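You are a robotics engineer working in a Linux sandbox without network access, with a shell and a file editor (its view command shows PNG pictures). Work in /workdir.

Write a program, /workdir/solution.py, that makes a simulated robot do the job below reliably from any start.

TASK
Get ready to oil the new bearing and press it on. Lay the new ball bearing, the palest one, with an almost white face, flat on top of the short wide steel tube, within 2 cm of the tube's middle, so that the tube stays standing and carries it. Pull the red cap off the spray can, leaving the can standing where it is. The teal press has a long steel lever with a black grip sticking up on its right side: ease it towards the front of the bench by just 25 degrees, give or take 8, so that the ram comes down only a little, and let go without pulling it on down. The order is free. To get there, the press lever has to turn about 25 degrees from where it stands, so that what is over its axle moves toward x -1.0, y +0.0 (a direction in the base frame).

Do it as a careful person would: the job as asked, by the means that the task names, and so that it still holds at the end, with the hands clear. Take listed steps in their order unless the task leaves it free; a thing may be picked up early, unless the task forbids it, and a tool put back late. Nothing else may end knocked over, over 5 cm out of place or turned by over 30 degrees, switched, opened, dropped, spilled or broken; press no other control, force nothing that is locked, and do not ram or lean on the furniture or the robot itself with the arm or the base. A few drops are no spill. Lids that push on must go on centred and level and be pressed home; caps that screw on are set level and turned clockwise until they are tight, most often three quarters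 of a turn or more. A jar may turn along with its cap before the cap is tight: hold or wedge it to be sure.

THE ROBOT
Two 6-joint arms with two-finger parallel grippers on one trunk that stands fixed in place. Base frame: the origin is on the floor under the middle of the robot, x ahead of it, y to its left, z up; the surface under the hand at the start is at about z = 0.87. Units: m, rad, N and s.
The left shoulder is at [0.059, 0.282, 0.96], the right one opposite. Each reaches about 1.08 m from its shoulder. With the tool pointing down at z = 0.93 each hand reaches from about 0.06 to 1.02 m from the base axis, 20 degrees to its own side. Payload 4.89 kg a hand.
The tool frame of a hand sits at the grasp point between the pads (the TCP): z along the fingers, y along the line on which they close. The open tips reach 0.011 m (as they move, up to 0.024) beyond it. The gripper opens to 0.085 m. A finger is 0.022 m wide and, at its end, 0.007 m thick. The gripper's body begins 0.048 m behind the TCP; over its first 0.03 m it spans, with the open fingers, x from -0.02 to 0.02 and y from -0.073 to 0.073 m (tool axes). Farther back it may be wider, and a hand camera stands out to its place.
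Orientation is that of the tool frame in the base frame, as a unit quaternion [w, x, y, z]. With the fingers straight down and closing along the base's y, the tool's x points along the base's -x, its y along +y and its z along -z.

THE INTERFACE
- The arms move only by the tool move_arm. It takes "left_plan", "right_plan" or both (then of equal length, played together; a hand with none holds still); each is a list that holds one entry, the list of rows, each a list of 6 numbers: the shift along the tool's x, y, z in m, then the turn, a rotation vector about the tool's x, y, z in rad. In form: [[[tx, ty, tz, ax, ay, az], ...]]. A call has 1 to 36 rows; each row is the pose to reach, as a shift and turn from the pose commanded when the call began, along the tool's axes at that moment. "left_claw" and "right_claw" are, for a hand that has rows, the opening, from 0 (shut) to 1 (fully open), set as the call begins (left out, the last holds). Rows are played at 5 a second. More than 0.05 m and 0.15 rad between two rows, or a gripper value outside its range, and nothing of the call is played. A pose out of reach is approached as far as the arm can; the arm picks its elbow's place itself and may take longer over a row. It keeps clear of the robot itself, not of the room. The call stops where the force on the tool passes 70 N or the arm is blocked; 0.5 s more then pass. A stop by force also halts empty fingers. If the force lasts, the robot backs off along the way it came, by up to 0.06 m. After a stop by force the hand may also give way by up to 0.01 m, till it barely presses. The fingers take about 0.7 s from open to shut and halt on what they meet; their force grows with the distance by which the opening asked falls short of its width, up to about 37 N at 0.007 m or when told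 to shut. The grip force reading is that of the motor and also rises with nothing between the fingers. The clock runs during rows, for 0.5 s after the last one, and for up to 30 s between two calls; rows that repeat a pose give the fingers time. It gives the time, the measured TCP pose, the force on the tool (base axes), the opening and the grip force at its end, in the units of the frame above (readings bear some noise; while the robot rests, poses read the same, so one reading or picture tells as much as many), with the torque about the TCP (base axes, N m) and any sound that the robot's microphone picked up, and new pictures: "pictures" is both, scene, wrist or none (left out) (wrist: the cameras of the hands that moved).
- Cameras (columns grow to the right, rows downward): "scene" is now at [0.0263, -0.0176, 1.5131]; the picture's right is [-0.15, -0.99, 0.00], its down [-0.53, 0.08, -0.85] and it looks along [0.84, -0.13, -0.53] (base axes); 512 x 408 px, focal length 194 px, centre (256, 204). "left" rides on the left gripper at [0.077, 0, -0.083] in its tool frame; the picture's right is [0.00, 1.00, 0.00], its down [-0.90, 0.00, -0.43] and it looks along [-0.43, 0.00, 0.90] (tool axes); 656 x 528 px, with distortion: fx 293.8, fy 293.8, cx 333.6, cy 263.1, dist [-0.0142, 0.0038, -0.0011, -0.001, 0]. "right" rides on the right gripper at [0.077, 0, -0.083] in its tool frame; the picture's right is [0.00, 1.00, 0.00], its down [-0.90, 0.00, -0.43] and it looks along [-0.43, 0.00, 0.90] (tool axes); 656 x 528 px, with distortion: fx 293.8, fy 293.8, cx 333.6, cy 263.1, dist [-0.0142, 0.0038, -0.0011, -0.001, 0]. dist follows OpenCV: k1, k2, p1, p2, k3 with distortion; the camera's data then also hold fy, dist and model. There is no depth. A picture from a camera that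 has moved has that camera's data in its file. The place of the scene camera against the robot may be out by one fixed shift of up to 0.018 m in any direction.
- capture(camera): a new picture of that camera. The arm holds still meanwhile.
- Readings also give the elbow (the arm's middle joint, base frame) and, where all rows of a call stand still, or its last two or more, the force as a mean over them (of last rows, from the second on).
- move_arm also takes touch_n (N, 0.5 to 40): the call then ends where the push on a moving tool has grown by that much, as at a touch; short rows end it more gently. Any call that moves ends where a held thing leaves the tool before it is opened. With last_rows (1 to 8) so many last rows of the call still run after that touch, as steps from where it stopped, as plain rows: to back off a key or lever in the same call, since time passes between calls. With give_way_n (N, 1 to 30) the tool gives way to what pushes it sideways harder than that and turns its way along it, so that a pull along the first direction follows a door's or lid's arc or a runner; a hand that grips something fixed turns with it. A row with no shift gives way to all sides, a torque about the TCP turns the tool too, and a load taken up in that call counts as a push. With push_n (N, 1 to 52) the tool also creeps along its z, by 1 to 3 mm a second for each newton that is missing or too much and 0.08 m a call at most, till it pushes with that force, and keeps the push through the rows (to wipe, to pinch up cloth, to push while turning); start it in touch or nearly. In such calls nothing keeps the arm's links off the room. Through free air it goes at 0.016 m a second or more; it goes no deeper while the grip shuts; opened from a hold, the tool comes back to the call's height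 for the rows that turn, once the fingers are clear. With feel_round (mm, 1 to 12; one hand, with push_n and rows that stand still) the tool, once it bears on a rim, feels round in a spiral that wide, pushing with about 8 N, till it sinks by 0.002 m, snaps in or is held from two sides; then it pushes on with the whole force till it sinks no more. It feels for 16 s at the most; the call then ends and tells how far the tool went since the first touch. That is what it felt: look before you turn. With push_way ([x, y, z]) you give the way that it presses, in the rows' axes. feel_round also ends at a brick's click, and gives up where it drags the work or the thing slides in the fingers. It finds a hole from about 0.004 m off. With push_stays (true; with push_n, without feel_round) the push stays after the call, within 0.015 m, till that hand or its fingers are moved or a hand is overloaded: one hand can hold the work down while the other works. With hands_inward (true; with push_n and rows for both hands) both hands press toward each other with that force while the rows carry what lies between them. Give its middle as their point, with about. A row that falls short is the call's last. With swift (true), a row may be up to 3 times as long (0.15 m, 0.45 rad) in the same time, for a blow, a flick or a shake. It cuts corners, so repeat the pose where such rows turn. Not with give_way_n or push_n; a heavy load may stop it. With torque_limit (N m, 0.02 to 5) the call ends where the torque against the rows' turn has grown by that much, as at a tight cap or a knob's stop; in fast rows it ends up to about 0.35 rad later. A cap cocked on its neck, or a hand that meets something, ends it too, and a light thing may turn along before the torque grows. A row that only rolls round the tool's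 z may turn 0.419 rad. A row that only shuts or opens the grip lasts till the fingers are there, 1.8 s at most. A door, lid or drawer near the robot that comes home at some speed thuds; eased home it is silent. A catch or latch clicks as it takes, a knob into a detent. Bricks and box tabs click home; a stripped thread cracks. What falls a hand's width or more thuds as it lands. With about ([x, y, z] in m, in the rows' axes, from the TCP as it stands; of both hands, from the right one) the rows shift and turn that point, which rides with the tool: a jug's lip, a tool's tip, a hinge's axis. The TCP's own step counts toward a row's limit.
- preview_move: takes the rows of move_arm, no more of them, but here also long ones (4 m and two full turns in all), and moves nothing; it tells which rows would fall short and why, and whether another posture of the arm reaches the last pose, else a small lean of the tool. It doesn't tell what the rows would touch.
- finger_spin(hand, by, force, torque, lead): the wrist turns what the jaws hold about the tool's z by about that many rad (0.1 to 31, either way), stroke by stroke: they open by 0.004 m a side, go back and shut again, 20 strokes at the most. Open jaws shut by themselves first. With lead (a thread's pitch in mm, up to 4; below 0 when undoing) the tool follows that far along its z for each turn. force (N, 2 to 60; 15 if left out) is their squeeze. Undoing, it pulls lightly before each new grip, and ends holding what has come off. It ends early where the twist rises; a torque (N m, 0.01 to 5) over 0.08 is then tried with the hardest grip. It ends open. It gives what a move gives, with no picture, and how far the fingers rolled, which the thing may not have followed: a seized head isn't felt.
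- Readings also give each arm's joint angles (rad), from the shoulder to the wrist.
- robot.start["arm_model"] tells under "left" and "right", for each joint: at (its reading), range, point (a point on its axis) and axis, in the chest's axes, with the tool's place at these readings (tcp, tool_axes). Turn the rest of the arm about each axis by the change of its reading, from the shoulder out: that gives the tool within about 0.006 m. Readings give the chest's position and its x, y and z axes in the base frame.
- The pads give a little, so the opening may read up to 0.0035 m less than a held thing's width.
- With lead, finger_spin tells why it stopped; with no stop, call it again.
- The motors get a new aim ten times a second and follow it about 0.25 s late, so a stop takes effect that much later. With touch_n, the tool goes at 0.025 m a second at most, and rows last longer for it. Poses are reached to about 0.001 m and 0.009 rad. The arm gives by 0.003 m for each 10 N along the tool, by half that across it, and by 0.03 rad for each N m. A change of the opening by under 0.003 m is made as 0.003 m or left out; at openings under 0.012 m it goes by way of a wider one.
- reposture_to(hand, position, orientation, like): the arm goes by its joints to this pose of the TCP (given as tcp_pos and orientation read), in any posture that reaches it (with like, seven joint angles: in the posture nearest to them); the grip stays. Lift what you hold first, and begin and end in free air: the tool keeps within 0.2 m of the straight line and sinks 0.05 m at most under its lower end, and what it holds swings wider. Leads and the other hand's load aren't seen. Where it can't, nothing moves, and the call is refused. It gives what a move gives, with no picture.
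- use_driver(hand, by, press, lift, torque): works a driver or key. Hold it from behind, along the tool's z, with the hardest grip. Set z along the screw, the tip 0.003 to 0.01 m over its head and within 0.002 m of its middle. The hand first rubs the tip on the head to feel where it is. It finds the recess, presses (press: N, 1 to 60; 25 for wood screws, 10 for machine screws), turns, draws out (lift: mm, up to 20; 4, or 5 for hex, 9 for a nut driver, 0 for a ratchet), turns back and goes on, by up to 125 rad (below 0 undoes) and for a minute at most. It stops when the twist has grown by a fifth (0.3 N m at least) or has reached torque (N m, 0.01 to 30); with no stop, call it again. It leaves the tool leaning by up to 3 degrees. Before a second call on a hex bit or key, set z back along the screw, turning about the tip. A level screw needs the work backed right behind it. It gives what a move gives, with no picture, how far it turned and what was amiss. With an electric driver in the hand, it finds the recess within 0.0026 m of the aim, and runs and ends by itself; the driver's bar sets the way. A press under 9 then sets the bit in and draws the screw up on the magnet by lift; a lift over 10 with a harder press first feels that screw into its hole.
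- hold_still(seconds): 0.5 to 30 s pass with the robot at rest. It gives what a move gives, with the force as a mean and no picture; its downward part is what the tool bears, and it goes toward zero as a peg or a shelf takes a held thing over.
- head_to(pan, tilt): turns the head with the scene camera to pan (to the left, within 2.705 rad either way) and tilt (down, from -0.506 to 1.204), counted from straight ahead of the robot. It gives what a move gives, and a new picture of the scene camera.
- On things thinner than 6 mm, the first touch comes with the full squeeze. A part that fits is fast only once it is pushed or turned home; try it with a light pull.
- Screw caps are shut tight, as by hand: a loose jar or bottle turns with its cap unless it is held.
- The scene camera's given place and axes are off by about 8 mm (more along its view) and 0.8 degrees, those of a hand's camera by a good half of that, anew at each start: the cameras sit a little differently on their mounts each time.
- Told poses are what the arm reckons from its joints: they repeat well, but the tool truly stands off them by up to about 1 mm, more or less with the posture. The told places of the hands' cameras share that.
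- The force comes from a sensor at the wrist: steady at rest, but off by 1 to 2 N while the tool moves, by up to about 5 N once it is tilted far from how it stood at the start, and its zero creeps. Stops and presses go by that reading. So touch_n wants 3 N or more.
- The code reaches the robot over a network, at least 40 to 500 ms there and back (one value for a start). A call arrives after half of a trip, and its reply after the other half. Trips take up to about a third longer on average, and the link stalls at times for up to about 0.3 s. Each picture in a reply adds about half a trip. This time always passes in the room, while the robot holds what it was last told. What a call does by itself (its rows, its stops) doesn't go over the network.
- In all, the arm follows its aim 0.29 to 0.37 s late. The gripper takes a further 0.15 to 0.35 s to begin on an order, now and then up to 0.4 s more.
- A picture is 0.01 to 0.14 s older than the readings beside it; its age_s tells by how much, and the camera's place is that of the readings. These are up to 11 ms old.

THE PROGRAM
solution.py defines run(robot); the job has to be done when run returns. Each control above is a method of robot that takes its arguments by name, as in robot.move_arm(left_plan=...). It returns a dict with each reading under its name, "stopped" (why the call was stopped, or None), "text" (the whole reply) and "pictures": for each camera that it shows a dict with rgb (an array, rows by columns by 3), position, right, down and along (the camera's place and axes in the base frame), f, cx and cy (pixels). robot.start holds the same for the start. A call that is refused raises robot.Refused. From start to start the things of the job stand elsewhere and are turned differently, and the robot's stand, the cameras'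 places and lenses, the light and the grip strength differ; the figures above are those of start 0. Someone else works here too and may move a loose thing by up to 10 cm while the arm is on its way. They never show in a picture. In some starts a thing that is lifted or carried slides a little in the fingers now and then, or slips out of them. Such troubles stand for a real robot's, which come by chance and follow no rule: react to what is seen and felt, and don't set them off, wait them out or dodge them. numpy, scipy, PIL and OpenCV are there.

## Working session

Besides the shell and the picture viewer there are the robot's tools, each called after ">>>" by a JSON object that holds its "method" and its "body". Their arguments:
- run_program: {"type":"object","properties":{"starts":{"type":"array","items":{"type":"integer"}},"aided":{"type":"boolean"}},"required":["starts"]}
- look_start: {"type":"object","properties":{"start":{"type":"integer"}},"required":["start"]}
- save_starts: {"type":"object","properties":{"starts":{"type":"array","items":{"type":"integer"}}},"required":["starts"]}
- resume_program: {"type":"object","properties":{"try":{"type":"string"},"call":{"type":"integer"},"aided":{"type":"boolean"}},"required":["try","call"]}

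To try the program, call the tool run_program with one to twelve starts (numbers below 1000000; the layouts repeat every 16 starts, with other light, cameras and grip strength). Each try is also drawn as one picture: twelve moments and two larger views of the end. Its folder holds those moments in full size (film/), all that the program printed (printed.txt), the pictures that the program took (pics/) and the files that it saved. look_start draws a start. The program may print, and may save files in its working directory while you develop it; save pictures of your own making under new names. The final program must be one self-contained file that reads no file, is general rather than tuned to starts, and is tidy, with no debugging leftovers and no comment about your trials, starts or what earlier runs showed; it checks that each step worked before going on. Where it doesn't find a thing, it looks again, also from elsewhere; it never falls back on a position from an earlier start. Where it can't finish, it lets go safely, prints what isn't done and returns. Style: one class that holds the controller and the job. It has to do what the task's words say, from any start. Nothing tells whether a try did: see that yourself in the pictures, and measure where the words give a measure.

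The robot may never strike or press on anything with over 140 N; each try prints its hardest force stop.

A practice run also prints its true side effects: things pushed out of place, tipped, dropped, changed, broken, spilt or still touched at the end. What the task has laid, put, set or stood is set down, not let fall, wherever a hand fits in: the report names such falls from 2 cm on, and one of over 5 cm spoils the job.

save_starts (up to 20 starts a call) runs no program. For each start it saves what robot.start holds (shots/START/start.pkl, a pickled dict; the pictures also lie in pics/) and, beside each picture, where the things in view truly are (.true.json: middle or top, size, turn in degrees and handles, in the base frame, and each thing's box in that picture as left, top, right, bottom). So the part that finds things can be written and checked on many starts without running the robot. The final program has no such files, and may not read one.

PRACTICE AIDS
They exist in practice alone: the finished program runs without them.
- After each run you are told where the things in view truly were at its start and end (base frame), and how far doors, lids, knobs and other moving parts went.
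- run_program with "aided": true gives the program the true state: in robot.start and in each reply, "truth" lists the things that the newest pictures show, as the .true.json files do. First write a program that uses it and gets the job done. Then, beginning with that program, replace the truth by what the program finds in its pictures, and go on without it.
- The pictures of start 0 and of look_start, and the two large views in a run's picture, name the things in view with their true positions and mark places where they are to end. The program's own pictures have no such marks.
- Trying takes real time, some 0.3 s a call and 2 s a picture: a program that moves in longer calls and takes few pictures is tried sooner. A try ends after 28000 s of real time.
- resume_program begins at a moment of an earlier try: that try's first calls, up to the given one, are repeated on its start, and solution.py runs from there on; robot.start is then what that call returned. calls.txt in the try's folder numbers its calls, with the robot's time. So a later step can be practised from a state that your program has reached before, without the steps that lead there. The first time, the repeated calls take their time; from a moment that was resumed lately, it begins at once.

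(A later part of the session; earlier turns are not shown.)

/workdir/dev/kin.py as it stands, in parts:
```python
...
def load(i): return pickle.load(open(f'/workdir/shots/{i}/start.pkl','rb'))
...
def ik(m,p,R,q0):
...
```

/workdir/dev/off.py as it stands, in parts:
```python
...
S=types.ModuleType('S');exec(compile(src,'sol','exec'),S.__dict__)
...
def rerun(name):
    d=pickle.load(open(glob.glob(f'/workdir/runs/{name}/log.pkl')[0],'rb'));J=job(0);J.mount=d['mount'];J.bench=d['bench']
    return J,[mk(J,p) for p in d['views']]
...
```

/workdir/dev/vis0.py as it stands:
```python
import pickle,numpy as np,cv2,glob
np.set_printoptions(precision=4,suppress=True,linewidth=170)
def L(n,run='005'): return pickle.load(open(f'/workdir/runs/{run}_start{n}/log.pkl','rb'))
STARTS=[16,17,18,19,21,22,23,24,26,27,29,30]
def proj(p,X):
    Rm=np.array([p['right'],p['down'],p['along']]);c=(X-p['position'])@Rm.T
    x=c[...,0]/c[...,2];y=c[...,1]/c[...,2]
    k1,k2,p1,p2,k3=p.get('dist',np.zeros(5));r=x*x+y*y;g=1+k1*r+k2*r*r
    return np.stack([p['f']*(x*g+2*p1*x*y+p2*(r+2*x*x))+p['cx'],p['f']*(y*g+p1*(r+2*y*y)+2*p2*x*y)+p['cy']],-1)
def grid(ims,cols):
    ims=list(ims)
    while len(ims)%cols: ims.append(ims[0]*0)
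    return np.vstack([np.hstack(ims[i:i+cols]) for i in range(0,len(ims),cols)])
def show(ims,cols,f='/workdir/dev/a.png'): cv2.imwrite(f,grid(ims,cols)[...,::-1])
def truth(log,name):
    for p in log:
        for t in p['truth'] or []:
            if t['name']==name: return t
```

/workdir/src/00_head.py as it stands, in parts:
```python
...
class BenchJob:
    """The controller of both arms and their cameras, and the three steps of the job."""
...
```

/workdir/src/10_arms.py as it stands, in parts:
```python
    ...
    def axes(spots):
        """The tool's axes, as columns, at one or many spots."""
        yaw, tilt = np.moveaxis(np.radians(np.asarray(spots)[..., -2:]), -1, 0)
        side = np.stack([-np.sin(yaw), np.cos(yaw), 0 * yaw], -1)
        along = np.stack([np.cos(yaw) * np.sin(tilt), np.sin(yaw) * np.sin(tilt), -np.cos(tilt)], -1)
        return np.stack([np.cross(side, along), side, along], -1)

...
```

>>> {"method": "run_program", "body": {"starts": [33,35,36,37,38,39,40,41,42,43,44,45]}}

```text
start 33: the program ran to its end; ended at 206 s after 102 calls; force stops 0; side effects: none; picture: runs/007_start33/film.png
truly, at the start (base frame, m): new bearing middle [0.587, 0.42, 0.882], turned -120.0 degrees; wide drift tube middle [0.292, -0.06, 0.89], turned -175.0 degrees; penetrating oil can middle [0.348, 0.095, 0.951], turned 58.0 degrees; press lever middle [0.875, -0.378, 1.402], turned to 0.0 degrees (shut 0.0, open 190.0); press ram middle [0.78, -0.32, 1.325], slid to 0.0 (shut 0.0, open 0.112); lid middle [0.348, 0.095, 1.023], turned 58.0 degrees; pulley screw middle [0.614, 0.251, 0.885], turned -90.0 degrees; long bolt middle [0.608, 0.294, 0.884], turned 131.0 degrees; rubber foot middle [0.585, 0.229, 0.882],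 turned -90.0 degrees; belt pulley middle [0.614, 0.251, 0.884], turned -90.0 degrees; long bolt middle [0.615, 0.283, 0.882], turned 13.0 degrees; narrow drift tube middle [0.58, -0.15, 0.9], turned -90.0 degrees; long bolt middle [0.616, 0.274, 0.88], turned 147.0 degrees; long bolt middle [0.635, 0.299, 0.884], turned -3.0 degrees; short screw middle [0.631, 0.264, 0.881], turned 75.0 degrees; short driver bit middle [0.647, 0.242, 0.886], turned 61.0 degrees
truly, at the end (base frame, m): new bearing middle [0.292, -0.06, 0.915], turned -121.0 degrees; wide drift tube middle [0.292, -0.06, 0.89], turned -175.0 degrees; penetrating oil can middle [0.348, 0.094, 0.951], turned 58.0 degrees; press lever middle [0.816, -0.378, 1.41], turned to 24.1 degrees (shut 0.0, open 190.0); rubber mallet middle [0.49, -0.37, 0.899], turned -82.0 degrees; motor end shield middle [0.651, 0.552, 0.916], turned -49.0 degrees; old bearing middle [0.638, 0.507, 0.882], turned -70.0 degrees; steel parts dish middle [0.65, -0.52, 0.891], turned -90.0 degrees; safety goggles middle [0.32, -0.27, 0.907], turned -80.0 degrees; press ram middle [0.78, -0.32, 1.311], slid to 0.0139 (shut 0.0, open 0.112)
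truly, parts that move: press lever turns from 0 (shut) to 190 (open) degrees: 0 at the start, 0 to 24.1 on the way, 24.1 at the end; press ram slides from 0 (shut) to 112 (open) mm: 0 at the start, 0 to 13.9 on the way, 13.9 at the end; inner ring turns from 0 (shut) to 360 (open) degrees: 0 at the start, 0 to 0 on the way, -0 at the end; inner ring turns from 0 (shut) to 360 (open) degrees: 0 at the start, 0 to 0 on the way, 0 at the end; inner ring turns from 0 (shut) to 360 (open) degrees: 0 at the start, 0 to 0 on the way, 0 at the end
At 62 s: what the right hand carried has slipped out.
All three steps are done.

start 35: the program ran to its end; ended at 217 s after 102 calls; force stops 0; side effects: none; picture: runs/007_start35/film.png
truly, at the start (base frame, m): new bearing middle [0.587, 0.42, 0.882], turned -120.0 degrees; wide drift tube middle [0.28, -0.008, 0.89], turned 141.0 degrees; penetrating oil can middle [0.448, 0.006, 0.951], turned -50.0 degrees; press lever middle [0.875, -0.378, 1.402], turned to 0.0 degrees (shut 0.0, open 190.0); press ram middle [0.78, -0.32, 1.325], slid to 0.0 (shut 0.0, open 0.112); lid middle [0.448, 0.006, 1.023], turned -50.0 degrees; pulley screw middle [0.614, 0.251, 0.885], turned -90.0 degrees; long bolt middle [0.608, 0.294, 0.884], turned 131.0 degrees; rubber foot middle [0.585, 0.229, 0.882], turned -90.0 degrees; belt pulley middle [0.614, 0.251, 0.884], turned -90.0 degrees; long bolt middle [0.615, 0.283, 0.882], turned 13.0 degrees; narrow drift tube middle [0.58, -0.15, 0.9], turned -90.0 degrees; long bolt middle [0.616, 0.274, 0.88], turned 147.0 degrees; long bolt middle [0.635, 0.299, 0.884], turned -3.0 degrees; short screw middle [0.631, 0.264, 0.881], turned 75.0 degrees; short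 driver bit middle [0.647, 0.242, 0.886], turned 61.0 degrees
truly, at the end (base frame, m): new bearing middle [0.279, -0.009, 0.915], turned -120.0 degrees; wide drift tube middle [0.28, -0.008, 0.89], turned 141.0 degrees; penetrating oil can middle [0.446, 0.006, 0.951], turned -51.0 degrees; press lever middle [0.816, -0.378, 1.41], turned to 24.0 degrees (shut 0.0, open 190.0); rubber mallet middle [0.49, -0.37, 0.899], turned -82.0 degrees; motor end shield middle [0.651, 0.552, 0.916], turned -49.0 degrees; old bearing middle [0.638, 0.507, 0.882], turned -70.0 degrees; steel parts dish middle [0.65, -0.52, 0.891], turned -90.0 degrees; safety goggles middle [0.32, -0.27, 0.907], turned -80.0 degrees; press ram middle [0.78, -0.32, 1.311], slid to 0.0138 (shut 0.0, open 0.112); grub screw middle [0.585, 0.261, 0.879], turned 131.0 degrees
truly, parts that move: press lever turns from 0 (shut) to 190 (open) degrees: 0 at the start, 0 to 24 on the way, 24 at the end; press ram slides from 0 (shut) to 112 (open) mm: 0 at the start, 0 to 13.8 on the way, 13.8 at the end; inner ring turns from 0 (shut) to 360 (open) degrees: 0 at the start, 0 to 0 on the way, -0 at the end; inner ring turns from 0 (shut) to 360 (open) degrees: 0 at the start, 0 to 0 on the way, 0 at the end; inner ring turns from 0 (shut) to 360 (open) degrees: 0 at the start, 0 to 0 on the way, 0 at the end
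All three steps are done.

start 36: the program ran to its end; ended at 261 s after 102 calls; force stops 0; side effects: none; picture: runs/007_start36/film.png
truly, at the start (base frame, m): new bearing middle [0.587, 0.37, 0.882], turned -120.0 degrees; wide drift tube middle [0.283, -0.072, 0.89], turned -50.0 degrees; penetrating oil can middle [0.438, 0.111, 0.951], turned 81.0 degrees; press lever middle [0.875, -0.428, 1.402], turned to 0.0 degrees (shut 0.0, open 190.0); lid middle [0.438, 0.111, 1.023], turned 81.0 degrees; press ram middle [0.78, -0.37, 1.325], slid to 0.0 (shut 0.0, open 0.112); narrow drift tube middle [0.58, -0.2, 0.9], turned -90.0 degrees; long bolt middle [0.608, 0.244, 0.884], turned 131.0 degrees; pulley screw middle [0.614, 0.201, 0.885], turned -90.0 degrees; grub screw middle [0.585, 0.211, 0.879], turned 131.0 degrees; long bolt middle [0.615, 0.233, 0.882], turned 13.0 degrees; inner ring middle [0.587, 0.37, 0.882], turned to 0.0 degrees (shut 0.0, open 360.0); long bolt middle [0.635, 0.249, 0.884], turned -3.0 degrees; belt pulley middle [0.614, 0.201, 0.884], turned -90.0 degrees; rubber foot middle [0.585, 0.179, 0.882], turned -90.0 degrees; long bolt middle [0.616, 0.224, 0.88], turned 147.0 degrees
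truly, at the end (base frame, m): new bearing middle [0.281, -0.072, 0.915], turned -120.0 degrees; wide drift tube middle [0.283, -0.072, 0.89], turned -50.0 degrees; penetrating oil can middle [0.438, 0.111, 0.951], turned 81.0 degrees; press lever middle [0.817, -0.428, 1.41], turned to 23.8 degrees (shut 0.0, open 190.0); rubber mallet middle [0.49, -0.42, 0.899], turned -82.0 degrees; safety goggles middle [0.327, -0.321, 0.907], turned -79.0 degrees; motor end shield middle [0.651, 0.502, 0.916], turned -49.0 degrees; press ram middle [0.78, -0.37, 1.311], slid to 0.0137 (shut 0.0, open 0.112); old bearing middle [0.638, 0.457, 0.882], turned -70.0 degrees; steel parts dish middle [0.65, -0.57, 0.891], turned -90.0 degrees
truly, parts that move: press lever turns from 0 (shut) to 190 (open) degrees: 0 at the start, 0 to 23.8 on the way, 23.8 at the end; press ram slides from 0 (shut) to 112 (open) mm: 0 at the start, 0 to 13.7 on the way, 13.7 at the end; inner ring turns from 0 (shut) to 360 (open) degrees: 0 at the start, 0 to 0 on the way, -0 at the end; inner ring turns from 0 (shut) to 360 (open) degrees: 0 at the start, 0 to 0 on the way, 0 at the end; inner ring turns from 0 (shut) to 360 (open) degrees: 0 at the start, 0 to 0 on the way, 0 at the end
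At 80 s: what the right hand carried has slipped out.
All three steps are done.

start 37: the program ran to its end; ended at 240 s after 102 calls; force stops 0; side effects: none; picture: runs/007_start37/film.png
truly, at the start (base frame, m): new bearing middle [0.587, 0.37, 0.882], turned -120.0 degrees; wide drift tube middle [0.438, 0.0, 0.89], turned -163.0 degrees; penetrating oil can middle [0.268, -0.03, 0.951], turned 178.0 degrees; press lever middle [0.875, -0.428, 1.402], turned to 0.0 degrees (shut 0.0, open 190.0); press ram middle [0.78, -0.37, 1.325], slid to 0.0 (shut 0.0, open 0.112); narrow drift tube middle [0.58, -0.2, 0.9], turned -90.0 degrees; long bolt middle [0.608, 0.244, 0.884], turned 131.0 degrees; pulley screw middle [0.614, 0.201, 0.885], turned -90.0 degrees; grub screw middle [0.585, 0.211, 0.879], turned 131.0 degrees; long bolt middle [0.615, 0.233, 0.882], turned 13.0 degrees; inner ring middle [0.587, 0.37, 0.882], turned to 0.0 degrees (shut 0.0, open 360.0); long bolt middle [0.635, 0.249, 0.884], turned -3.0 degrees; belt pulley middle [0.614, 0.201, 0.884], turned -90.0 degrees; rubber foot middle [0.585, 0.179, 0.882], turned -90.0 degrees; long bolt middle [0.616, 0.224, 0.88], turned 147.0 degrees; short screw middle [0.631, 0.214, 0.881], turned 75.0 degrees
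truly, at the end (base frame, m): new bearing middle [0.439, -0.001, 0.915], turned -120.0 degrees; wide drift tube middle [0.438, 0.0, 0.89], turned -163.0 degrees; penetrating oil can middle [0.268, -0.03, 0.951], turned 179.0 degrees; press lever middle [0.816, -0.428, 1.41], turned to 24.1 degrees (shut 0.0, open 190.0); rubber mallet middle [0.49, -0.42, 0.899], turned -82.0 degrees; safety goggles middle [0.327, -0.321, 0.907], turned -79.0 degrees; motor end shield middle [0.651, 0.502, 0.916], turned -49.0 degrees; press ram middle [0.78, -0.37, 1.311], slid to 0.0139 (shut 0.0, open 0.112); old bearing middle [0.638, 0.457, 0.882], turned -70.0 degrees; steel parts dish middle [0.65, -0.57, 0.891], turned -90.0 degrees
truly, parts that move: press lever turns from 0 (shut) to 190 (open) degrees: 0 at the start, 0 to 24.1 on the way, 24.1 at the end; press ram slides from 0 (shut) to 112 (open) mm: 0 at the start, 0 to 13.9 on the way, 13.9 at the end; inner ring turns from 0 (shut) to 360 (open) degrees: 0 at the start, 0 to 0 on the way, -0 at the end; inner ring turns from 0 (shut) to 360 (open) degrees: 0 at the start, 0 to 0 on the way, 0 at the end; inner ring turns from 0 (shut) to 360 (open) degrees: 0 at the start, 0 to 0 on the way, 0 at the end
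All three steps are done.

start 38: the program ran to its end; ended at 238 s after 102 calls; force stops 0; side effects: none; picture: runs/007_start38/film.png
truly, at the start (base frame, m): new bearing middle [0.637, 0.37, 0.882], turned -120.0 degrees; wide drift tube middle [0.468, -0.143, 0.89], turned -27.0 degrees; penetrating oil can middle [0.475, 0.064, 0.951], turned -29.0 degrees; press lever middle [0.925, -0.428, 1.402], turned to 0.0 degrees (shut 0.0, open 190.0); lid middle [0.475, 0.064, 1.023], turned -29.0 degrees; press ram middle [0.83, -0.37, 1.325], slid to 0.0 (shut 0.0, open 0.112); narrow drift tube middle [0.63, -0.2, 0.9], turned -90.0 degrees; safety goggles middle [0.371, -0.324, 0.907], turned -78.0 degrees; long bolt middle [0.658, 0.244, 0.884], turned 131.0 degrees; grub screw middle [0.635, 0.211, 0.879], turned 131.0 degrees; inner ring middle [0.637, 0.37, 0.882], turned to 0.0 degrees (shut 0.0, open 360.0); pulley screw middle [0.664, 0.201, 0.885], turned -90.0 degrees; long bolt middle [0.665, 0.233, 0.882], turned 13.0 degrees; rubber foot middle [0.635, 0.179, 0.882], turned -90.0 degrees; belt pulley middle [0.664, 0.201, 0.884], turned -90.0 degrees; long bolt middle [0.685, 0.249, 0.884], turned -3.0 degrees
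truly, at the end (base frame, m): new bearing middle [0.467, -0.143, 0.915], turned -90.0 degrees; wide drift tube middle [0.468, -0.143, 0.89], turned -27.0 degrees; penetrating oil can middle [0.475, 0.064, 0.951], turned -30.0 degrees; press lever middle [0.866, -0.428, 1.41], turned to 23.9 degrees (shut 0.0, open 190.0); rubber mallet middle [0.54, -0.42, 0.899], turned -82.0 degrees; safety goggles middle [0.371, -0.324, 0.907], turned -78.0 degrees; motor end shield middle [0.701, 0.502, 0.916], turned -49.0 degrees; old bearing middle [0.688, 0.457, 0.882], turned -70.0 degrees; steel parts dish middle [0.7, -0.57, 0.891], turned -90.0 degrees; press ram middle [0.83, -0.37, 1.311], slid to 0.0138 (shut 0.0, open 0.112)
truly, parts that move: press lever turns from 0 (shut) to 190 (open) degrees: 0 at the start, 0 to 23.9 on the way, 23.9 at the end; press ram slides from 0 (shut) to 112 (open) mm: 0 at the start, 0 to 13.8 on the way, 13.8 at the end; inner ring turns from 0 (shut) to 360 (open) degrees: 0 at the start, -0.1 to 0 on the way, -0.1 at the end; inner ring turns from 0 (shut) to 360 (open) degrees: 0 at the start, 0 to 0 on the way, 0 at the end; inner ring turns from 0 (shut) to 360 (open) degrees: 0 at the start, 0 to 0 on the way, 0 at the end
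All three steps are done.

start 39: the program ran to its end; ended at 236 s after 102 calls; force stops 0; side effects: none; picture: runs/007_start39/film.png
truly, at the start (base frame, m): new bearing middle [0.587, 0.37, 0.882], turned -120.0 degrees; wide drift tube middle [0.255, -0.097, 0.89], turned 138.0 degrees; penetrating oil can middle [0.437, -0.063, 0.951], turned 15.0 degrees; press lever middle [0.875, -0.428, 1.402], turned to 0.0 degrees (shut 0.0, open 190.0); press ram middle [0.78, -0.37, 1.325], slid to 0.0 (shut 0.0, open 0.112); lid middle [0.437, -0.063, 1.023], turned 15.0 degrees; narrow drift tube middle [0.58, -0.2, 0.9], turned -90.0 degrees; long bolt middle [0.608, 0.244, 0.884], turned 131.0 degrees; pulley screw middle [0.614, 0.201, 0.885], turned -90.0 degrees; grub screw middle [0.585, 0.211, 0.879], turned 131.0 degrees; long bolt middle [0.615, 0.233, 0.882], turned 13.0 degrees; inner ring middle [0.587, 0.37, 0.882], turned to 0.0 degrees (shut 0.0, open 360.0); long bolt middle [0.635, 0.249, 0.884], turned -3.0 degrees; belt pulley middle [0.614, 0.201, 0.884], turned -90.0 degrees; rubber foot middle [0.585, 0.179, 0.882], turned -90.0 degrees; long bolt middle [0.616, 0.224, 0.88], turned 147.0 degrees
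truly, at the end (base frame, m): new bearing middle [0.256, -0.098, 0.915], turned -134.0 degrees; wide drift tube middle [0.255, -0.097, 0.89], turned 138.0 degrees; penetrating oil can middle [0.436, -0.063, 0.951], turned 14.0 degrees; press lever middle [0.816, -0.428, 1.41], turned to 23.9 degrees (shut 0.0, open 190.0); rubber mallet middle [0.49, -0.42, 0.899], turned -82.0 degrees; safety goggles middle [0.327, -0.321, 0.907], turned -79.0 degrees; motor end shield middle [0.651, 0.502, 0.916], turned -49.0 degrees; press ram middle [0.78, -0.37, 1.311], slid to 0.0138 (shut 0.0, open 0.112); old bearing middle [0.638, 0.457, 0.882], turned -70.0 degrees; steel parts dish middle [0.65, -0.57, 0.891], turned -90.0 degrees
truly, parts that move: press lever turns from 0 (shut) to 190 (open) degrees: 0 at the start, 0 to 23.9 on the way, 23.9 at the end; press ram slides from 0 (shut) to 112 (open) mm: 0 at the start, 0 to 13.8 on the way, 13.8 at the end; inner ring turns from 0 (shut) to 360 (open) degrees: 0 at the start, 0 to 0 on the way, -0 at the end; inner ring turns from 0 (shut) to 360 (open) degrees: 0 at the start, 0 to 0 on the way, 0 at the end; inner ring turns from 0 (shut) to 360 (open) degrees: 0 at the start, 0 to 0 on the way, 0 at the end
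All three steps are done.

start 40: the program ran to its end; ended at 441 s after 197 calls; force stops 0; side effects: none; picture: runs/007_start40/film.png
truly, at the start (base frame, m): new bearing middle [0.587, 0.42, 0.882], turned -120.0 degrees; wide drift tube middle [0.47, -0.042, 0.89], turned 92.0 degrees; penetrating oil can middle [0.374, -0.033, 0.951], turned 32.0 degrees; press lever middle [0.875, -0.378, 1.402], turned to 0.0 degrees (shut 0.0, open 190.0); press ram middle [0.78, -0.32, 1.325], slid to 0.0 (shut 0.0, open 0.112); lid middle [0.374, -0.033, 1.023], turned 32.0 degrees; pulley screw middle [0.614, 0.251, 0.885], turned -90.0 degrees; long bolt middle [0.608, 0.294, 0.884], turned 131.0 degrees; rubber foot middle [0.585, 0.229, 0.882], turned -90.0 degrees; belt pulley middle [0.614, 0.251, 0.884], turned -90.0 degrees; long bolt middle [0.615, 0.283, 0.882], turned 13.0 degrees; narrow drift tube middle [0.58, -0.15, 0.9], turned -90.0 degrees; long bolt middle [0.616, 0.274, 0.88], turned 147.0 degrees; long bolt middle [0.635, 0.299, 0.884], turned -3.0 degrees; short screw middle [0.631, 0.264, 0.881], turned 75.0 degrees; short driver bit middle [0.647, 0.242, 0.886], turned 61.0 degrees
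truly, at the end (base frame, m): new bearing middle [0.491, 0.048, 0.88], turned -67.0 degrees; wide drift tube middle [0.47, -0.042, 0.89], turned 92.0 degrees; penetrating oil can middle [0.373, -0.033, 0.951], turned 31.0 degrees; press lever middle [0.816, -0.378, 1.41], turned to 23.8 degrees (shut 0.0, open 190.0); rubber mallet middle [0.49, -0.37, 0.899], turned -82.0 degrees; motor end shield middle [0.651, 0.552, 0.916], turned -49.0 degrees; old bearing middle [0.638, 0.507, 0.882], turned -70.0 degrees; steel parts dish middle [0.65, -0.52, 0.891], turned -90.0 degrees; safety goggles middle [0.32, -0.27, 0.907], turned -80.0 degrees; press ram middle [0.78, -0.32, 1.311], slid to 0.0137 (shut 0.0, open 0.112); long bolt middle [0.608, 0.294, 0.884], turned 131.0 degrees; long bolt middle [0.635, 0.299, 0.884], turned -3.0 degrees; long bolt middle [0.615, 0.283, 0.882], turned 13.0 degrees; grub screw middle [0.585, 0.261, 0.879], turned 131.0 degrees
truly, parts that move: press lever turns from 0 (shut) to 190 (open) degrees: 0 at the start, 0 to 23.8 on the way, 23.8 at the end; press ram slides from 0 (shut) to 112 (open) mm: 0 at the start, 0 to 13.7 on the way, 13.7 at the end; inner ring turns from 0 (shut) to 360 (open) degrees: 0 at the start, 0 to 2.4 on the way, 2.3 at the end; inner ring turns from 0 (shut) to 360 (open) degrees: 0 at the start, 0 to 0 on the way, 0 at the end; inner ring turns from 0 (shut) to 360 (open) degrees: 0 at the start, 0 to 0 on the way, 0 at the end
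At 190 s: the left hand does not get to [5.0e-01 1.0e-02 9.7e-01 1.5e+02 0.0e+00].
At 252 s: the left hand does not get to [5.0e-01 1.0e-02 9.7e-01 1.5e+02 0.0e+00].
At 311 s: the left hand does not get to [5.0e-01 1.0e-02 9.7e-01 1.5e+02 0.0e+00].
At 359 s: the bearing is no longer where it was.
At 411 s: the left hand does not get to [5.0e-01 1.0e-02 9.7e-01 1.5e+02 0.0e+00].
Not done: laying the bearing on the tube

start 41: the program ran to its end; ended at 211 s after 102 calls; force stops 0; side effects: none; picture: runs/007_start41/film.png
truly, at the start (base frame, m): new bearing middle [0.587, 0.42, 0.882], turned -120.0 degrees; wide drift tube middle [0.288, 0.026, 0.89], turned 104.0 degrees; penetrating oil can middle [0.422, -0.049, 0.951], turned 3.0 degrees; press lever middle [0.875, -0.378, 1.402], turned to 0.0 degrees (shut 0.0, open 190.0); press ram middle [0.78, -0.32, 1.325], slid to 0.0 (shut 0.0, open 0.112); lid middle [0.422, -0.049, 1.023], turned 3.0 degrees; pulley screw middle [0.614, 0.251, 0.885], turned -90.0 degrees; long bolt middle [0.608, 0.294, 0.884], turned 131.0 degrees; rubber foot middle [0.585, 0.229, 0.882], turned -90.0 degrees; narrow drift tube middle [0.58, -0.15, 0.9], turned -90.0 degrees; belt pulley middle [0.614, 0.251, 0.884], turned -90.0 degrees; long bolt middle [0.615, 0.283, 0.882], turned 13.0 degrees; long bolt middle [0.616, 0.274, 0.88], turned 147.0 degrees; long bolt middle [0.635, 0.299, 0.884], turned -3.0 degrees; short screw middle [0.631, 0.264, 0.881], turned 75.0 degrees; short driver bit middle [0.647, 0.242, 0.886], turned 61.0 degrees
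truly, at the end (base frame, m): new bearing middle [0.286, 0.026, 0.915], turned -120.0 degrees; wide drift tube middle [0.288, 0.026, 0.89], turned 104.0 degrees; penetrating oil can middle [0.421, -0.049, 0.951], turned 2.0 degrees; press lever middle [0.816, -0.378, 1.41], turned to 23.9 degrees (shut 0.0, open 190.0); rubber mallet middle [0.49, -0.37, 0.899], turned -82.0 degrees; motor end shield middle [0.651, 0.552, 0.916], turned -49.0 degrees; old bearing middle [0.638, 0.507, 0.882], turned -70.0 degrees; steel parts dish middle [0.65, -0.52, 0.891], turned -90.0 degrees; safety goggles middle [0.32, -0.27, 0.907], turned -80.0 degrees; press ram middle [0.78, -0.32, 1.311], slid to 0.0138 (shut 0.0, open 0.112); long bolt middle [0.608, 0.294, 0.884], turned 131.0 degrees; long bolt middle [0.635, 0.299, 0.884], turned -3.0 degrees; long bolt middle [0.615, 0.283, 0.882], turned 13.0 degrees; grub screw middle [0.585, 0.261, 0.879], turned 131.0 degrees
truly, parts that move: press lever turns from 0 (shut) to 190 (open) degrees: 0 at the start, 0 to 23.9 on the way, 23.9 at the end; press ram slides from 0 (shut) to 112 (open) mm: 0 at the start, 0 to 13.8 on the way, 13.8 at the end; inner ring turns from 0 (shut) to 360 (open) degrees: 0 at the start, 0 to 0 on the way, -0 at the end; inner ring turns from 0 (shut) to 360 (open) degrees: 0 at the start, 0 to 0 on the way, 0 at the end; inner ring turns from 0 (shut) to 360 (open) degrees: 0 at the start, 0 to 0 on the way, 0 at the end
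All three steps are done.

start 42: the program ran to its end; ended at 234 s after 108 calls; force stops 0; side effects: none; picture: runs/007_start42/film.png
truly, at the start (base frame, m): new bearing middle [0.587, 0.37, 0.882], turned -120.0 degrees; wide drift tube middle [0.314, -0.036, 0.89], turned 34.0 degrees; penetrating oil can middle [0.361, 0.056, 0.951], turned -173.0 degrees; press lever middle [0.875, -0.428, 1.402], turned to 0.0 degrees (shut 0.0, open 190.0); press ram middle [0.78, -0.37, 1.325], slid to 0.0 (shut 0.0, open 0.112); lid middle [0.361, 0.056, 1.023], turned -173.0 degrees; narrow drift tube middle [0.58, -0.2, 0.9], turned -90.0 degrees; long bolt middle [0.608, 0.244, 0.884], turned 131.0 degrees; pulley screw middle [0.614, 0.201, 0.885], turned -90.0 degrees; grub screw middle [0.585, 0.211, 0.879], turned 131.0 degrees; long bolt middle [0.615, 0.233, 0.882], turned 13.0 degrees; inner ring middle [0.587, 0.37, 0.882], turned to 0.0 degrees (shut 0.0, open 360.0); long bolt middle [0.635, 0.249, 0.884], turned -3.0 degrees; belt pulley middle [0.614, 0.201, 0.884], turned -90.0 degrees; rubber foot middle [0.585, 0.179, 0.882], turned -90.0 degrees; long bolt middle [0.616, 0.224, 0.88], turned 147.0 degrees
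truly, at the end (base frame, m): new bearing middle [0.313, -0.037, 0.915], turned -60.0 degrees; wide drift tube middle [0.314, -0.036, 0.89], turned 34.0 degrees; penetrating oil can middle [0.361, 0.056, 0.951], turned -174.0 degrees; press lever middle [0.816, -0.428, 1.41], turned to 23.9 degrees (shut 0.0, open 190.0); rubber mallet middle [0.49, -0.42, 0.899], turned -82.0 degrees; safety goggles middle [0.327, -0.321, 0.907], turned -79.0 degrees; motor end shield middle [0.651, 0.502, 0.916], turned -49.0 degrees; press ram middle [0.78, -0.37, 1.311], slid to 0.0138 (shut 0.0, open 0.112); old bearing middle [0.638, 0.457, 0.882], turned -70.0 degrees; steel parts dish middle [0.65, -0.57, 0.891], turned -90.0 degrees
truly, parts that move: press lever turns from 0 (shut) to 190 (open) degrees: 0 at the start, 0 to 23.9 on the way, 23.9 at the end; press ram slides from 0 (shut) to 112 (open) mm: 0 at the start, 0 to 13.8 on the way, 13.8 at the end; inner ring turns from 0 (shut) to 360 (open) degrees: 0 at the start, -0.3 to 0 on the way, -0.3 at the end; inner ring turns from 0 (shut) to 360 (open) degrees: 0 at the start, 0 to 0 on the way, 0 at the end; inner ring turns from 0 (shut) to 360 (open) degrees: 0 at the start, 0 to 0 on the way, 0 at the end; inner ring turns from 0 (shut) to 360 (open) degrees: -0.3 at the start, -0.3 to -0.3 on the way, -0.3 at the end
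All three steps are done.

start 43: the program ran to its end; ended at 262 s after 128 calls; force stops 0; side effects: none; picture: runs/007_start43/film.png
truly, at the start (base frame, m): new bearing middle [0.587, 0.42, 0.882], turned -120.0 degrees; wide drift tube middle [0.411, -0.083, 0.89], turned -119.0 degrees; penetrating oil can middle [0.343, 0.016, 0.951], turned -121.0 degrees; press lever middle [0.875, -0.378, 1.402], turned to 0.0 degrees (shut 0.0, open 190.0); press ram middle [0.78, -0.32, 1.325], slid to 0.0 (shut 0.0, open 0.112); pulley screw middle [0.614, 0.251, 0.885], turned -90.0 degrees; long bolt middle [0.608, 0.294, 0.884], turned 131.0 degrees; rubber foot middle [0.585, 0.229, 0.882], turned -90.0 degrees; belt pulley middle [0.614, 0.251, 0.884], turned -90.0 degrees; long bolt middle [0.615, 0.283, 0.882], turned 13.0 degrees; narrow drift tube middle [0.58, -0.15, 0.9], turned -90.0 degrees; long bolt middle [0.616, 0.274, 0.88], turned 147.0 degrees; long bolt middle [0.635, 0.299, 0.884], turned -3.0 degrees; short screw middle [0.631, 0.264, 0.881], turned 75.0 degrees; short driver bit middle [0.647, 0.242, 0.886], turned 61.0 degrees; lid middle [0.343, 0.016, 1.023], turned -121.0 degrees
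truly, at the end (base frame, m): new bearing middle [0.41, -0.083, 0.915], turned -64.0 degrees; wide drift tube middle [0.411, -0.083, 0.89], turned -119.0 degrees; penetrating oil can middle [0.343, 0.016, 0.951], turned -121.0 degrees; press lever middle [0.816, -0.378, 1.41], turned to 23.9 degrees (shut 0.0, open 190.0); rubber mallet middle [0.49, -0.37, 0.899], turned -82.0 degrees; motor end shield middle [0.651, 0.552, 0.916], turned -49.0 degrees; old bearing middle [0.638, 0.507, 0.882], turned -70.0 degrees; steel parts dish middle [0.65, -0.52, 0.891], turned -90.0 degrees; safety goggles middle [0.32, -0.27, 0.907], turned -80.0 degrees; press ram middle [0.78, -0.32, 1.311], slid to 0.0138 (shut 0.0, open 0.112)
truly, parts that move: press lever turns from 0 (shut) to 190 (open) degrees: 0 at the start, 0 to 23.9 on the way, 23.9 at the end; press ram slides from 0 (shut) to 112 (open) mm: 0 at the start, 0 to 13.8 on the way, 13.8 at the end; inner ring turns from 0 (shut) to 360 (open) degrees: 0 at the start, 0 to 0 on the way, 0 at the end; inner ring turns from 0 (shut) to 360 (open) degrees: 0 at the start, 0 to 0 on the way, 0 at the end; inner ring turns from 0 (shut) to 360 (open) degrees: 0 at the start, 0 to 0 on the way, 0 at the end
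At 178 s: the left hand does not get to [ 4.4e-01 -3.0e-02  9.7e-01  1.5e+02  0.0e+00].
All three steps are done.

start 44: the program ran to its end; ended at 219 s after 102 calls; force stops 0; side effects: none; picture: runs/007_start44/film.png
truly, at the start (base frame, m): new bearing middle [0.587, 0.42, 0.882], turned -120.0 degrees; wide drift tube middle [0.284, -0.071, 0.89], turned 60.0 degrees; penetrating oil can middle [0.287, 0.059, 0.951], turned -113.0 degrees; press lever middle [0.875, -0.378, 1.402], turned to 0.0 degrees (shut 0.0, open 190.0); press ram middle [0.78, -0.32, 1.325], slid to 0.0 (shut 0.0, open 0.112); pulley screw middle [0.614, 0.251, 0.885], turned -90.0 degrees; long bolt middle [0.608, 0.294, 0.884], turned 131.0 degrees; rubber foot middle [0.585, 0.229, 0.882], turned -90.0 degrees; belt pulley middle [0.614, 0.251, 0.884], turned -90.0 degrees; long bolt middle [0.615, 0.283, 0.882], turned 13.0 degrees; narrow drift tube middle [0.58, -0.15, 0.9], turned -90.0 degrees; long bolt middle [0.616, 0.274, 0.88], turned 147.0 degrees; long bolt middle [0.635, 0.299, 0.884], turned -3.0 degrees; short screw middle [0.631, 0.264, 0.881], turned 75.0 degrees; short driver bit middle [0.647, 0.242, 0.886], turned 61.0 degrees; lid middle [0.287, 0.059, 1.023], turned -113.0 degrees
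truly, at the end (base frame, m): new bearing middle [0.282, -0.071, 0.915], turned -91.0 degrees; wide drift tube middle [0.284, -0.071, 0.89], turned 60.0 degrees; penetrating oil can middle [0.286, 0.059, 0.951], turned -114.0 degrees; press lever middle [0.816, -0.378, 1.41], turned to 23.8 degrees (shut 0.0, open 190.0); rubber mallet middle [0.49, -0.37, 0.899], turned -82.0 degrees; motor end shield middle [0.651, 0.552, 0.916], turned -49.0 degrees; old bearing middle [0.638, 0.507, 0.882], turned -70.0 degrees; steel parts dish middle [0.65, -0.52, 0.891], turned -90.0 degrees; safety goggles middle [0.32, -0.27, 0.907], turned -80.0 degrees; press ram middle [0.78, -0.32, 1.311], slid to 0.0137 (shut 0.0, open 0.112)
truly, parts that move: press lever turns from 0 (shut) to 190 (open) degrees: 0 at the start, 0 to 23.8 on the way, 23.8 at the end; press ram slides from 0 (shut) to 112 (open) mm: 0 at the start, 0 to 13.7 on the way, 13.7 at the end; inner ring turns from 0 (shut) to 360 (open) degrees: 0 at the start, 0 to 0 on the way, -0 at the end; inner ring turns from 0 (shut) to 360 (open) degrees: 0 at the start, 0 to 0 on the way, 0 at the end; inner ring turns from 0 (shut) to 360 (open) degrees: 0 at the start, 0 to 0 on the way, 0 at the end
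All three steps are done.

start 45: the program ran to its end; ended at 209 s after 102 calls; force stops 0; side effects: none; picture: runs/007_start45/film.png
truly, at the start (base frame, m): new bearing middle [0.587, 0.37, 0.882], turned -120.0 degrees; wide drift tube middle [0.445, 0.038, 0.89], turned -71.0 degrees; penetrating oil can middle [0.338, -0.078, 0.951], turned -26.0 degrees; press lever middle [0.875, -0.428, 1.402], turned to 0.0 degrees (shut 0.0, open 190.0); press ram middle [0.78, -0.37, 1.325], slid to 0.0 (shut 0.0, open 0.112); lid middle [0.338, -0.078, 1.023], turned -26.0 degrees; narrow drift tube middle [0.58, -0.2, 0.9], turned -90.0 degrees; long bolt middle [0.608, 0.244, 0.884], turned 131.0 degrees; pulley screw middle [0.614, 0.201, 0.885], turned -90.0 degrees; grub screw middle [0.585, 0.211, 0.879], turned 131.0 degrees; long bolt middle [0.615, 0.233, 0.882], turned 13.0 degrees; inner ring middle [0.587, 0.37, 0.882], turned to 0.0 degrees (shut 0.0, open 360.0); long bolt middle [0.635, 0.249, 0.884], turned -3.0 degrees; belt pulley middle [0.614, 0.201, 0.884], turned -90.0 degrees; rubber foot middle [0.585, 0.179, 0.882], turned -90.0 degrees; long bolt middle [0.616, 0.224, 0.88], turned 147.0 degrees
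truly, at the end (base frame, m): new bearing middle [0.445, 0.037, 0.915], turned -120.0 degrees; wide drift tube middle [0.445, 0.038, 0.89], turned -72.0 degrees; penetrating oil can middle [0.336, -0.078, 0.951], turned -26.0 degrees; press lever middle [0.816, -0.428, 1.41], turned to 24.0 degrees (shut 0.0, open 190.0); rubber mallet middle [0.49, -0.42, 0.899], turned -82.0 degrees; safety goggles middle [0.327, -0.321, 0.907], turned -79.0 degrees; motor end shield middle [0.651, 0.502, 0.916], turned -49.0 degrees; press ram middle [0.78, -0.37, 1.311], slid to 0.0138 (shut 0.0, open 0.112); old bearing middle [0.638, 0.457, 0.882], turned -70.0 degrees; steel parts dish middle [0.65, -0.57, 0.891], turned -90.0 degrees
truly, parts that move: press lever turns from 0 (shut) to 190 (open) degrees: 0 at the start, 0 to 24 on the way, 24 at the end; press ram slides from 0 (shut) to 112 (open) mm: 0 at the start, 0 to 13.8 on the way, 13.8 at the end; inner ring turns from 0 (shut) to 360 (open) degrees: 0 at the start, 0 to 0 on the way, -0 at the end; inner ring turns from 0 (shut) to 360 (open) degrees: 0 at the start, 0 to 0 on the way, 0 at the end; inner ring turns from 0 (shut) to 360 (open) degrees: 0 at the start, 0 to 0 on the way, 0 at the end
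All three steps are done.
```

```bash
cd /workdir/runs; for n in 33 36; do echo == $n; grep -v '^   view' 007_start$n/log.txt | sed -n '/right_claw.: 0.0/,/cap_is_off/p' | head -16 | grep -v TEXT | cut -c1-330 | sed 's/stopped in row [0-9]* (left hand): the force.*/touch/' | grep -v 'n1[0-9]  '; grep -m1 -A0 'TEXT.*heard' 007_start$n/log.txt | head -1; done; echo == 40; grep -A3 -m1 way_to_tube 007_start40/log.txt | cut -c1-250; echo == 42;  grep -E 'rings|RAISED|_is_' 007_start42/log.txt | cut -c1-170 | tail -9; head -3 007_start40/calls.txt | cut -c1-300
```

```text
== 33
54.0 r n1 {'right_claw': 0.0} [0.348, 0.0951, 1.0273] F [0.1, -5.6, 3.9] [-0.2, -0.2, 0.0] gap 0.0646 43.6  
62.3 l n6 {'touch_n': 3} [0.3496, 0.1, 0.9604] F [0.1, -5.9, 3.9] [-0.1, -0.5, -0.4] gap 0.0656 43.4 touch
63.5 r n1 {'right_claw': 0.8941176470588235} [0.4376, -0.0263, 0.9283] F [-0.1, -5.5, 4.1] [-0.6, -0.4, -0.3] gap 0.0755 0.1  
68.2 r n20  [0.4197, -0.5194, 1.2209] F [0.4, -4.5, 4.0] [-0.5, 0.0, -0.6] gap 0.0755 0.1  
69.5 r n1 {'right_claw': 1.0} [0.4199, -0.5195, 1.2206] F [0.4, -5.4, 3.8] [-0.5, 0.1, -0.6] gap 0.0851 0.0  
70.9 l n1 {'left_claw': 0.9952941176470589} [0.3496, 0.0993, 0.9604] F [-0.1, -5.5, 3.8] [-0.3, 0.1, -0.7] gap 0.0848 0.1  
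76.8 l n26  [0.4212, 0.5006, 1.2196] F [-0.2, -0.1, 0.1] [0.0, -0.3, -0.5] gap 0.0848 0.1  
86.7 rings [[view16 view17 view18] [0.3479 0.095  0.9586] 0.3500 0.9141 tube] -> [[[ 0.2921 -0.0603  0.9112] 0.9464]]
86.7 rings [[view16 view17 view18] [0.3479 0.095  0.9586] 0.3000 1.0501 cap] -> []
86.7 rings [[view16 view17 view18] [0.3479 0.095  0.9586] 0.3500 0.9201 cap] -> [[[ 0.4336 -0.0241  0.92  ] 0.9575]]
== 36
71.8 r n1 {'right_claw': 0.0} [0.4383, 0.112, 1.0288] F [-8.3, 2.2, 0.3] [0.1, -0.3, -1.0] gap 0.0649 35.3  
79.8 l n6 {'touch_n': 3} [0.4401, 0.1167, 0.9623] F [-7.5, 1.7, 0.8] [-0.2, -1.0, -0.1] gap 0.0651 35.6 touch
81.7 r n1 {'right_claw': 0.22352941176470587} [0.4384, -0.0155, 1.0432] F [-7.9, 1.9, 0.4] [0.0, -0.8, -0.4] gap 0.0189 0.0  
88.3 r n1 {'right_claw': 1.0} [0.421, -0.5201, 1.2198] F [-8.1, 1.8, 0.4] [-0.4, 0.2, 0.0] gap 0.0849 0.0  
90.1 l n1 {'left_claw': 0.9894117647058823} [0.4401, 0.1168, 0.9622] F [-7.7, 1.6, 0.4] [-0.3, 0.0, -0.2] gap 0.0849 0.0  
96.6 l n27  [0.4201, 0.4993, 1.2201] F [-0.1, -1.1, -0.4] [-0.4, -0.3, -0.5] gap 0.0849 0.1  
109.2 rings [[view16 view17 view18] [0.4381 0.1122 0.9585] 0.3500 0.9140 tube] -> [[[ 0.2854 -0.0691  0.9116] 0.8838]]
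109.2 rings [[view16 view17 view18] [0.4381 0.1122 0.9585] 0.3000 1.0500 cap] -> []
== 40
184.0 way_to_tube [<function BenchJob.room.<locals>.at at 0x7fa94c68b420>] -> [[ 0.5891  0.42    0.9663 14.7052 -0.1576] [  0.49     0.0771   0.9663 150.       0.    ] [  0.5016   0.009    0.9663 150.       0.    ]]
190.5 l n28  [0.4945, 0.0622, 0.9649] F [0.0, -0.1, 0.0] [0.0, -0.1, 1.1] gap 0.0349 44.9  
196.1 l n28 {'touch_n': 3} [0.4944, 0.0628, 0.9004] F [-0.2, -0.9, 0.8] [0.0, -0.2, 0.8] gap 0.0349 44.5 stopped in row 24 (left hand): the force on the tool changed by as much as was asked; the commanded pose now lies on the row's line, as far along
   TEXT time: 196.1 | left_tcp_pos: [0.4944, 0.0628, 0.9004] | left_orientation: [0.001, 0.965, -0.262, 0.001] | left_ft_force: [-0.2, -0.9, 0.8] | left_moment: [0.11, 0.0, -0.01] | left_finger_gap: 0.0349 | left_grip_force: 44.5 | left_joint angles:
== 42
108.3 cap_is_off [] -> True
127.4 lever_is_eased [] -> False
155.7 lever_is_eased [] -> True
170.2 rings [[view28 view29 view30] [ 0.3145 -0.036   0.9105] 0.0600 0.9215 bearing] -> []
170.2 rings [[view28 view29 view30] [ 0.3145 -0.036   0.9105] 0.3000 0.9140 tube] -> [[[ 0.314  -0.0374  0.9107] 0.9289]]
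170.2 bearing_is_laid [] -> False
182.6 rings [[view31 view32 view33] [0.62   0.36   0.8705] 0.2500 0.8850 bearing] -> [[[0.5882 0.3684 0.8876] 0.8417] [[0.6392 0.4561 0.888 ] 0.8096]]
230.0 rings [[view37 view38 view39] [ 0.3141 -0.0365  0.9107] 0.0600 0.9217 bearing] -> [[[ 0.3137 -0.0377  0.9208] 0.8775]]
230.0 bearing_is_laid [] -> True
1 2.8 s move_arm
2 3.0 s capture
3 3.2 s capture
```

```bash
cd /workdir/dev && python - <<'EOF'
from off import *
ims=[]
for n in (33,36):
    J,V=rerun(f'007_start{n}')
    ims+=[cv2.resize(V[i].rgb.astype(np.uint8),(492,396),interpolation=cv2.INTER_AREA) for i in (16,17,18)]
show(ims,3)
import kin
m=kin.load(0)['arm_model']['left'];print(np.array(m['range']))
for P in([.587,.42,.965],[.5,.01,.965],[.3,-.1,.965]):
    q=np.array([0.009,-0.066,0,1.41,1.344,1.571,0.009]);o=[]
    for yaw in (0,45,90,120,150):
        q=kin.ik(m,np.array(P),S.BenchJob.axes((yaw,0)),q)
        if q is None: break
        o.append(q[[0,6]].round(2))
    print(P,o)
EOF
```

```text
[[-2.9671  2.9671]
 [-1.6581  1.9548]
 [ 0.      0.    ]
 [ 0.0349  2.8623]
 [-1.1519  4.7648]
 [-2.9671  2.9671]
 [-3.0543  3.0543]]
[0.587, 0.42, 0.965] [array([-0.26, -0.26]), array([-0.26,  0.53]), array([-0.26,  1.31]), array([-0.26,  1.84]), array([-0.26,  2.36])]
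[0.5, 0.01, 0.965] [array([0.53, 0.53]), array([0.53, 1.31]), array([0.53, 2.1 ]), array([0.53, 2.62])]
[0.3, -0.1, 0.965] [array([0.9, 0.9]), array([0.9 , 1.69]), array([0.9 , 2.47]), array([0.9, 3. ])]
```

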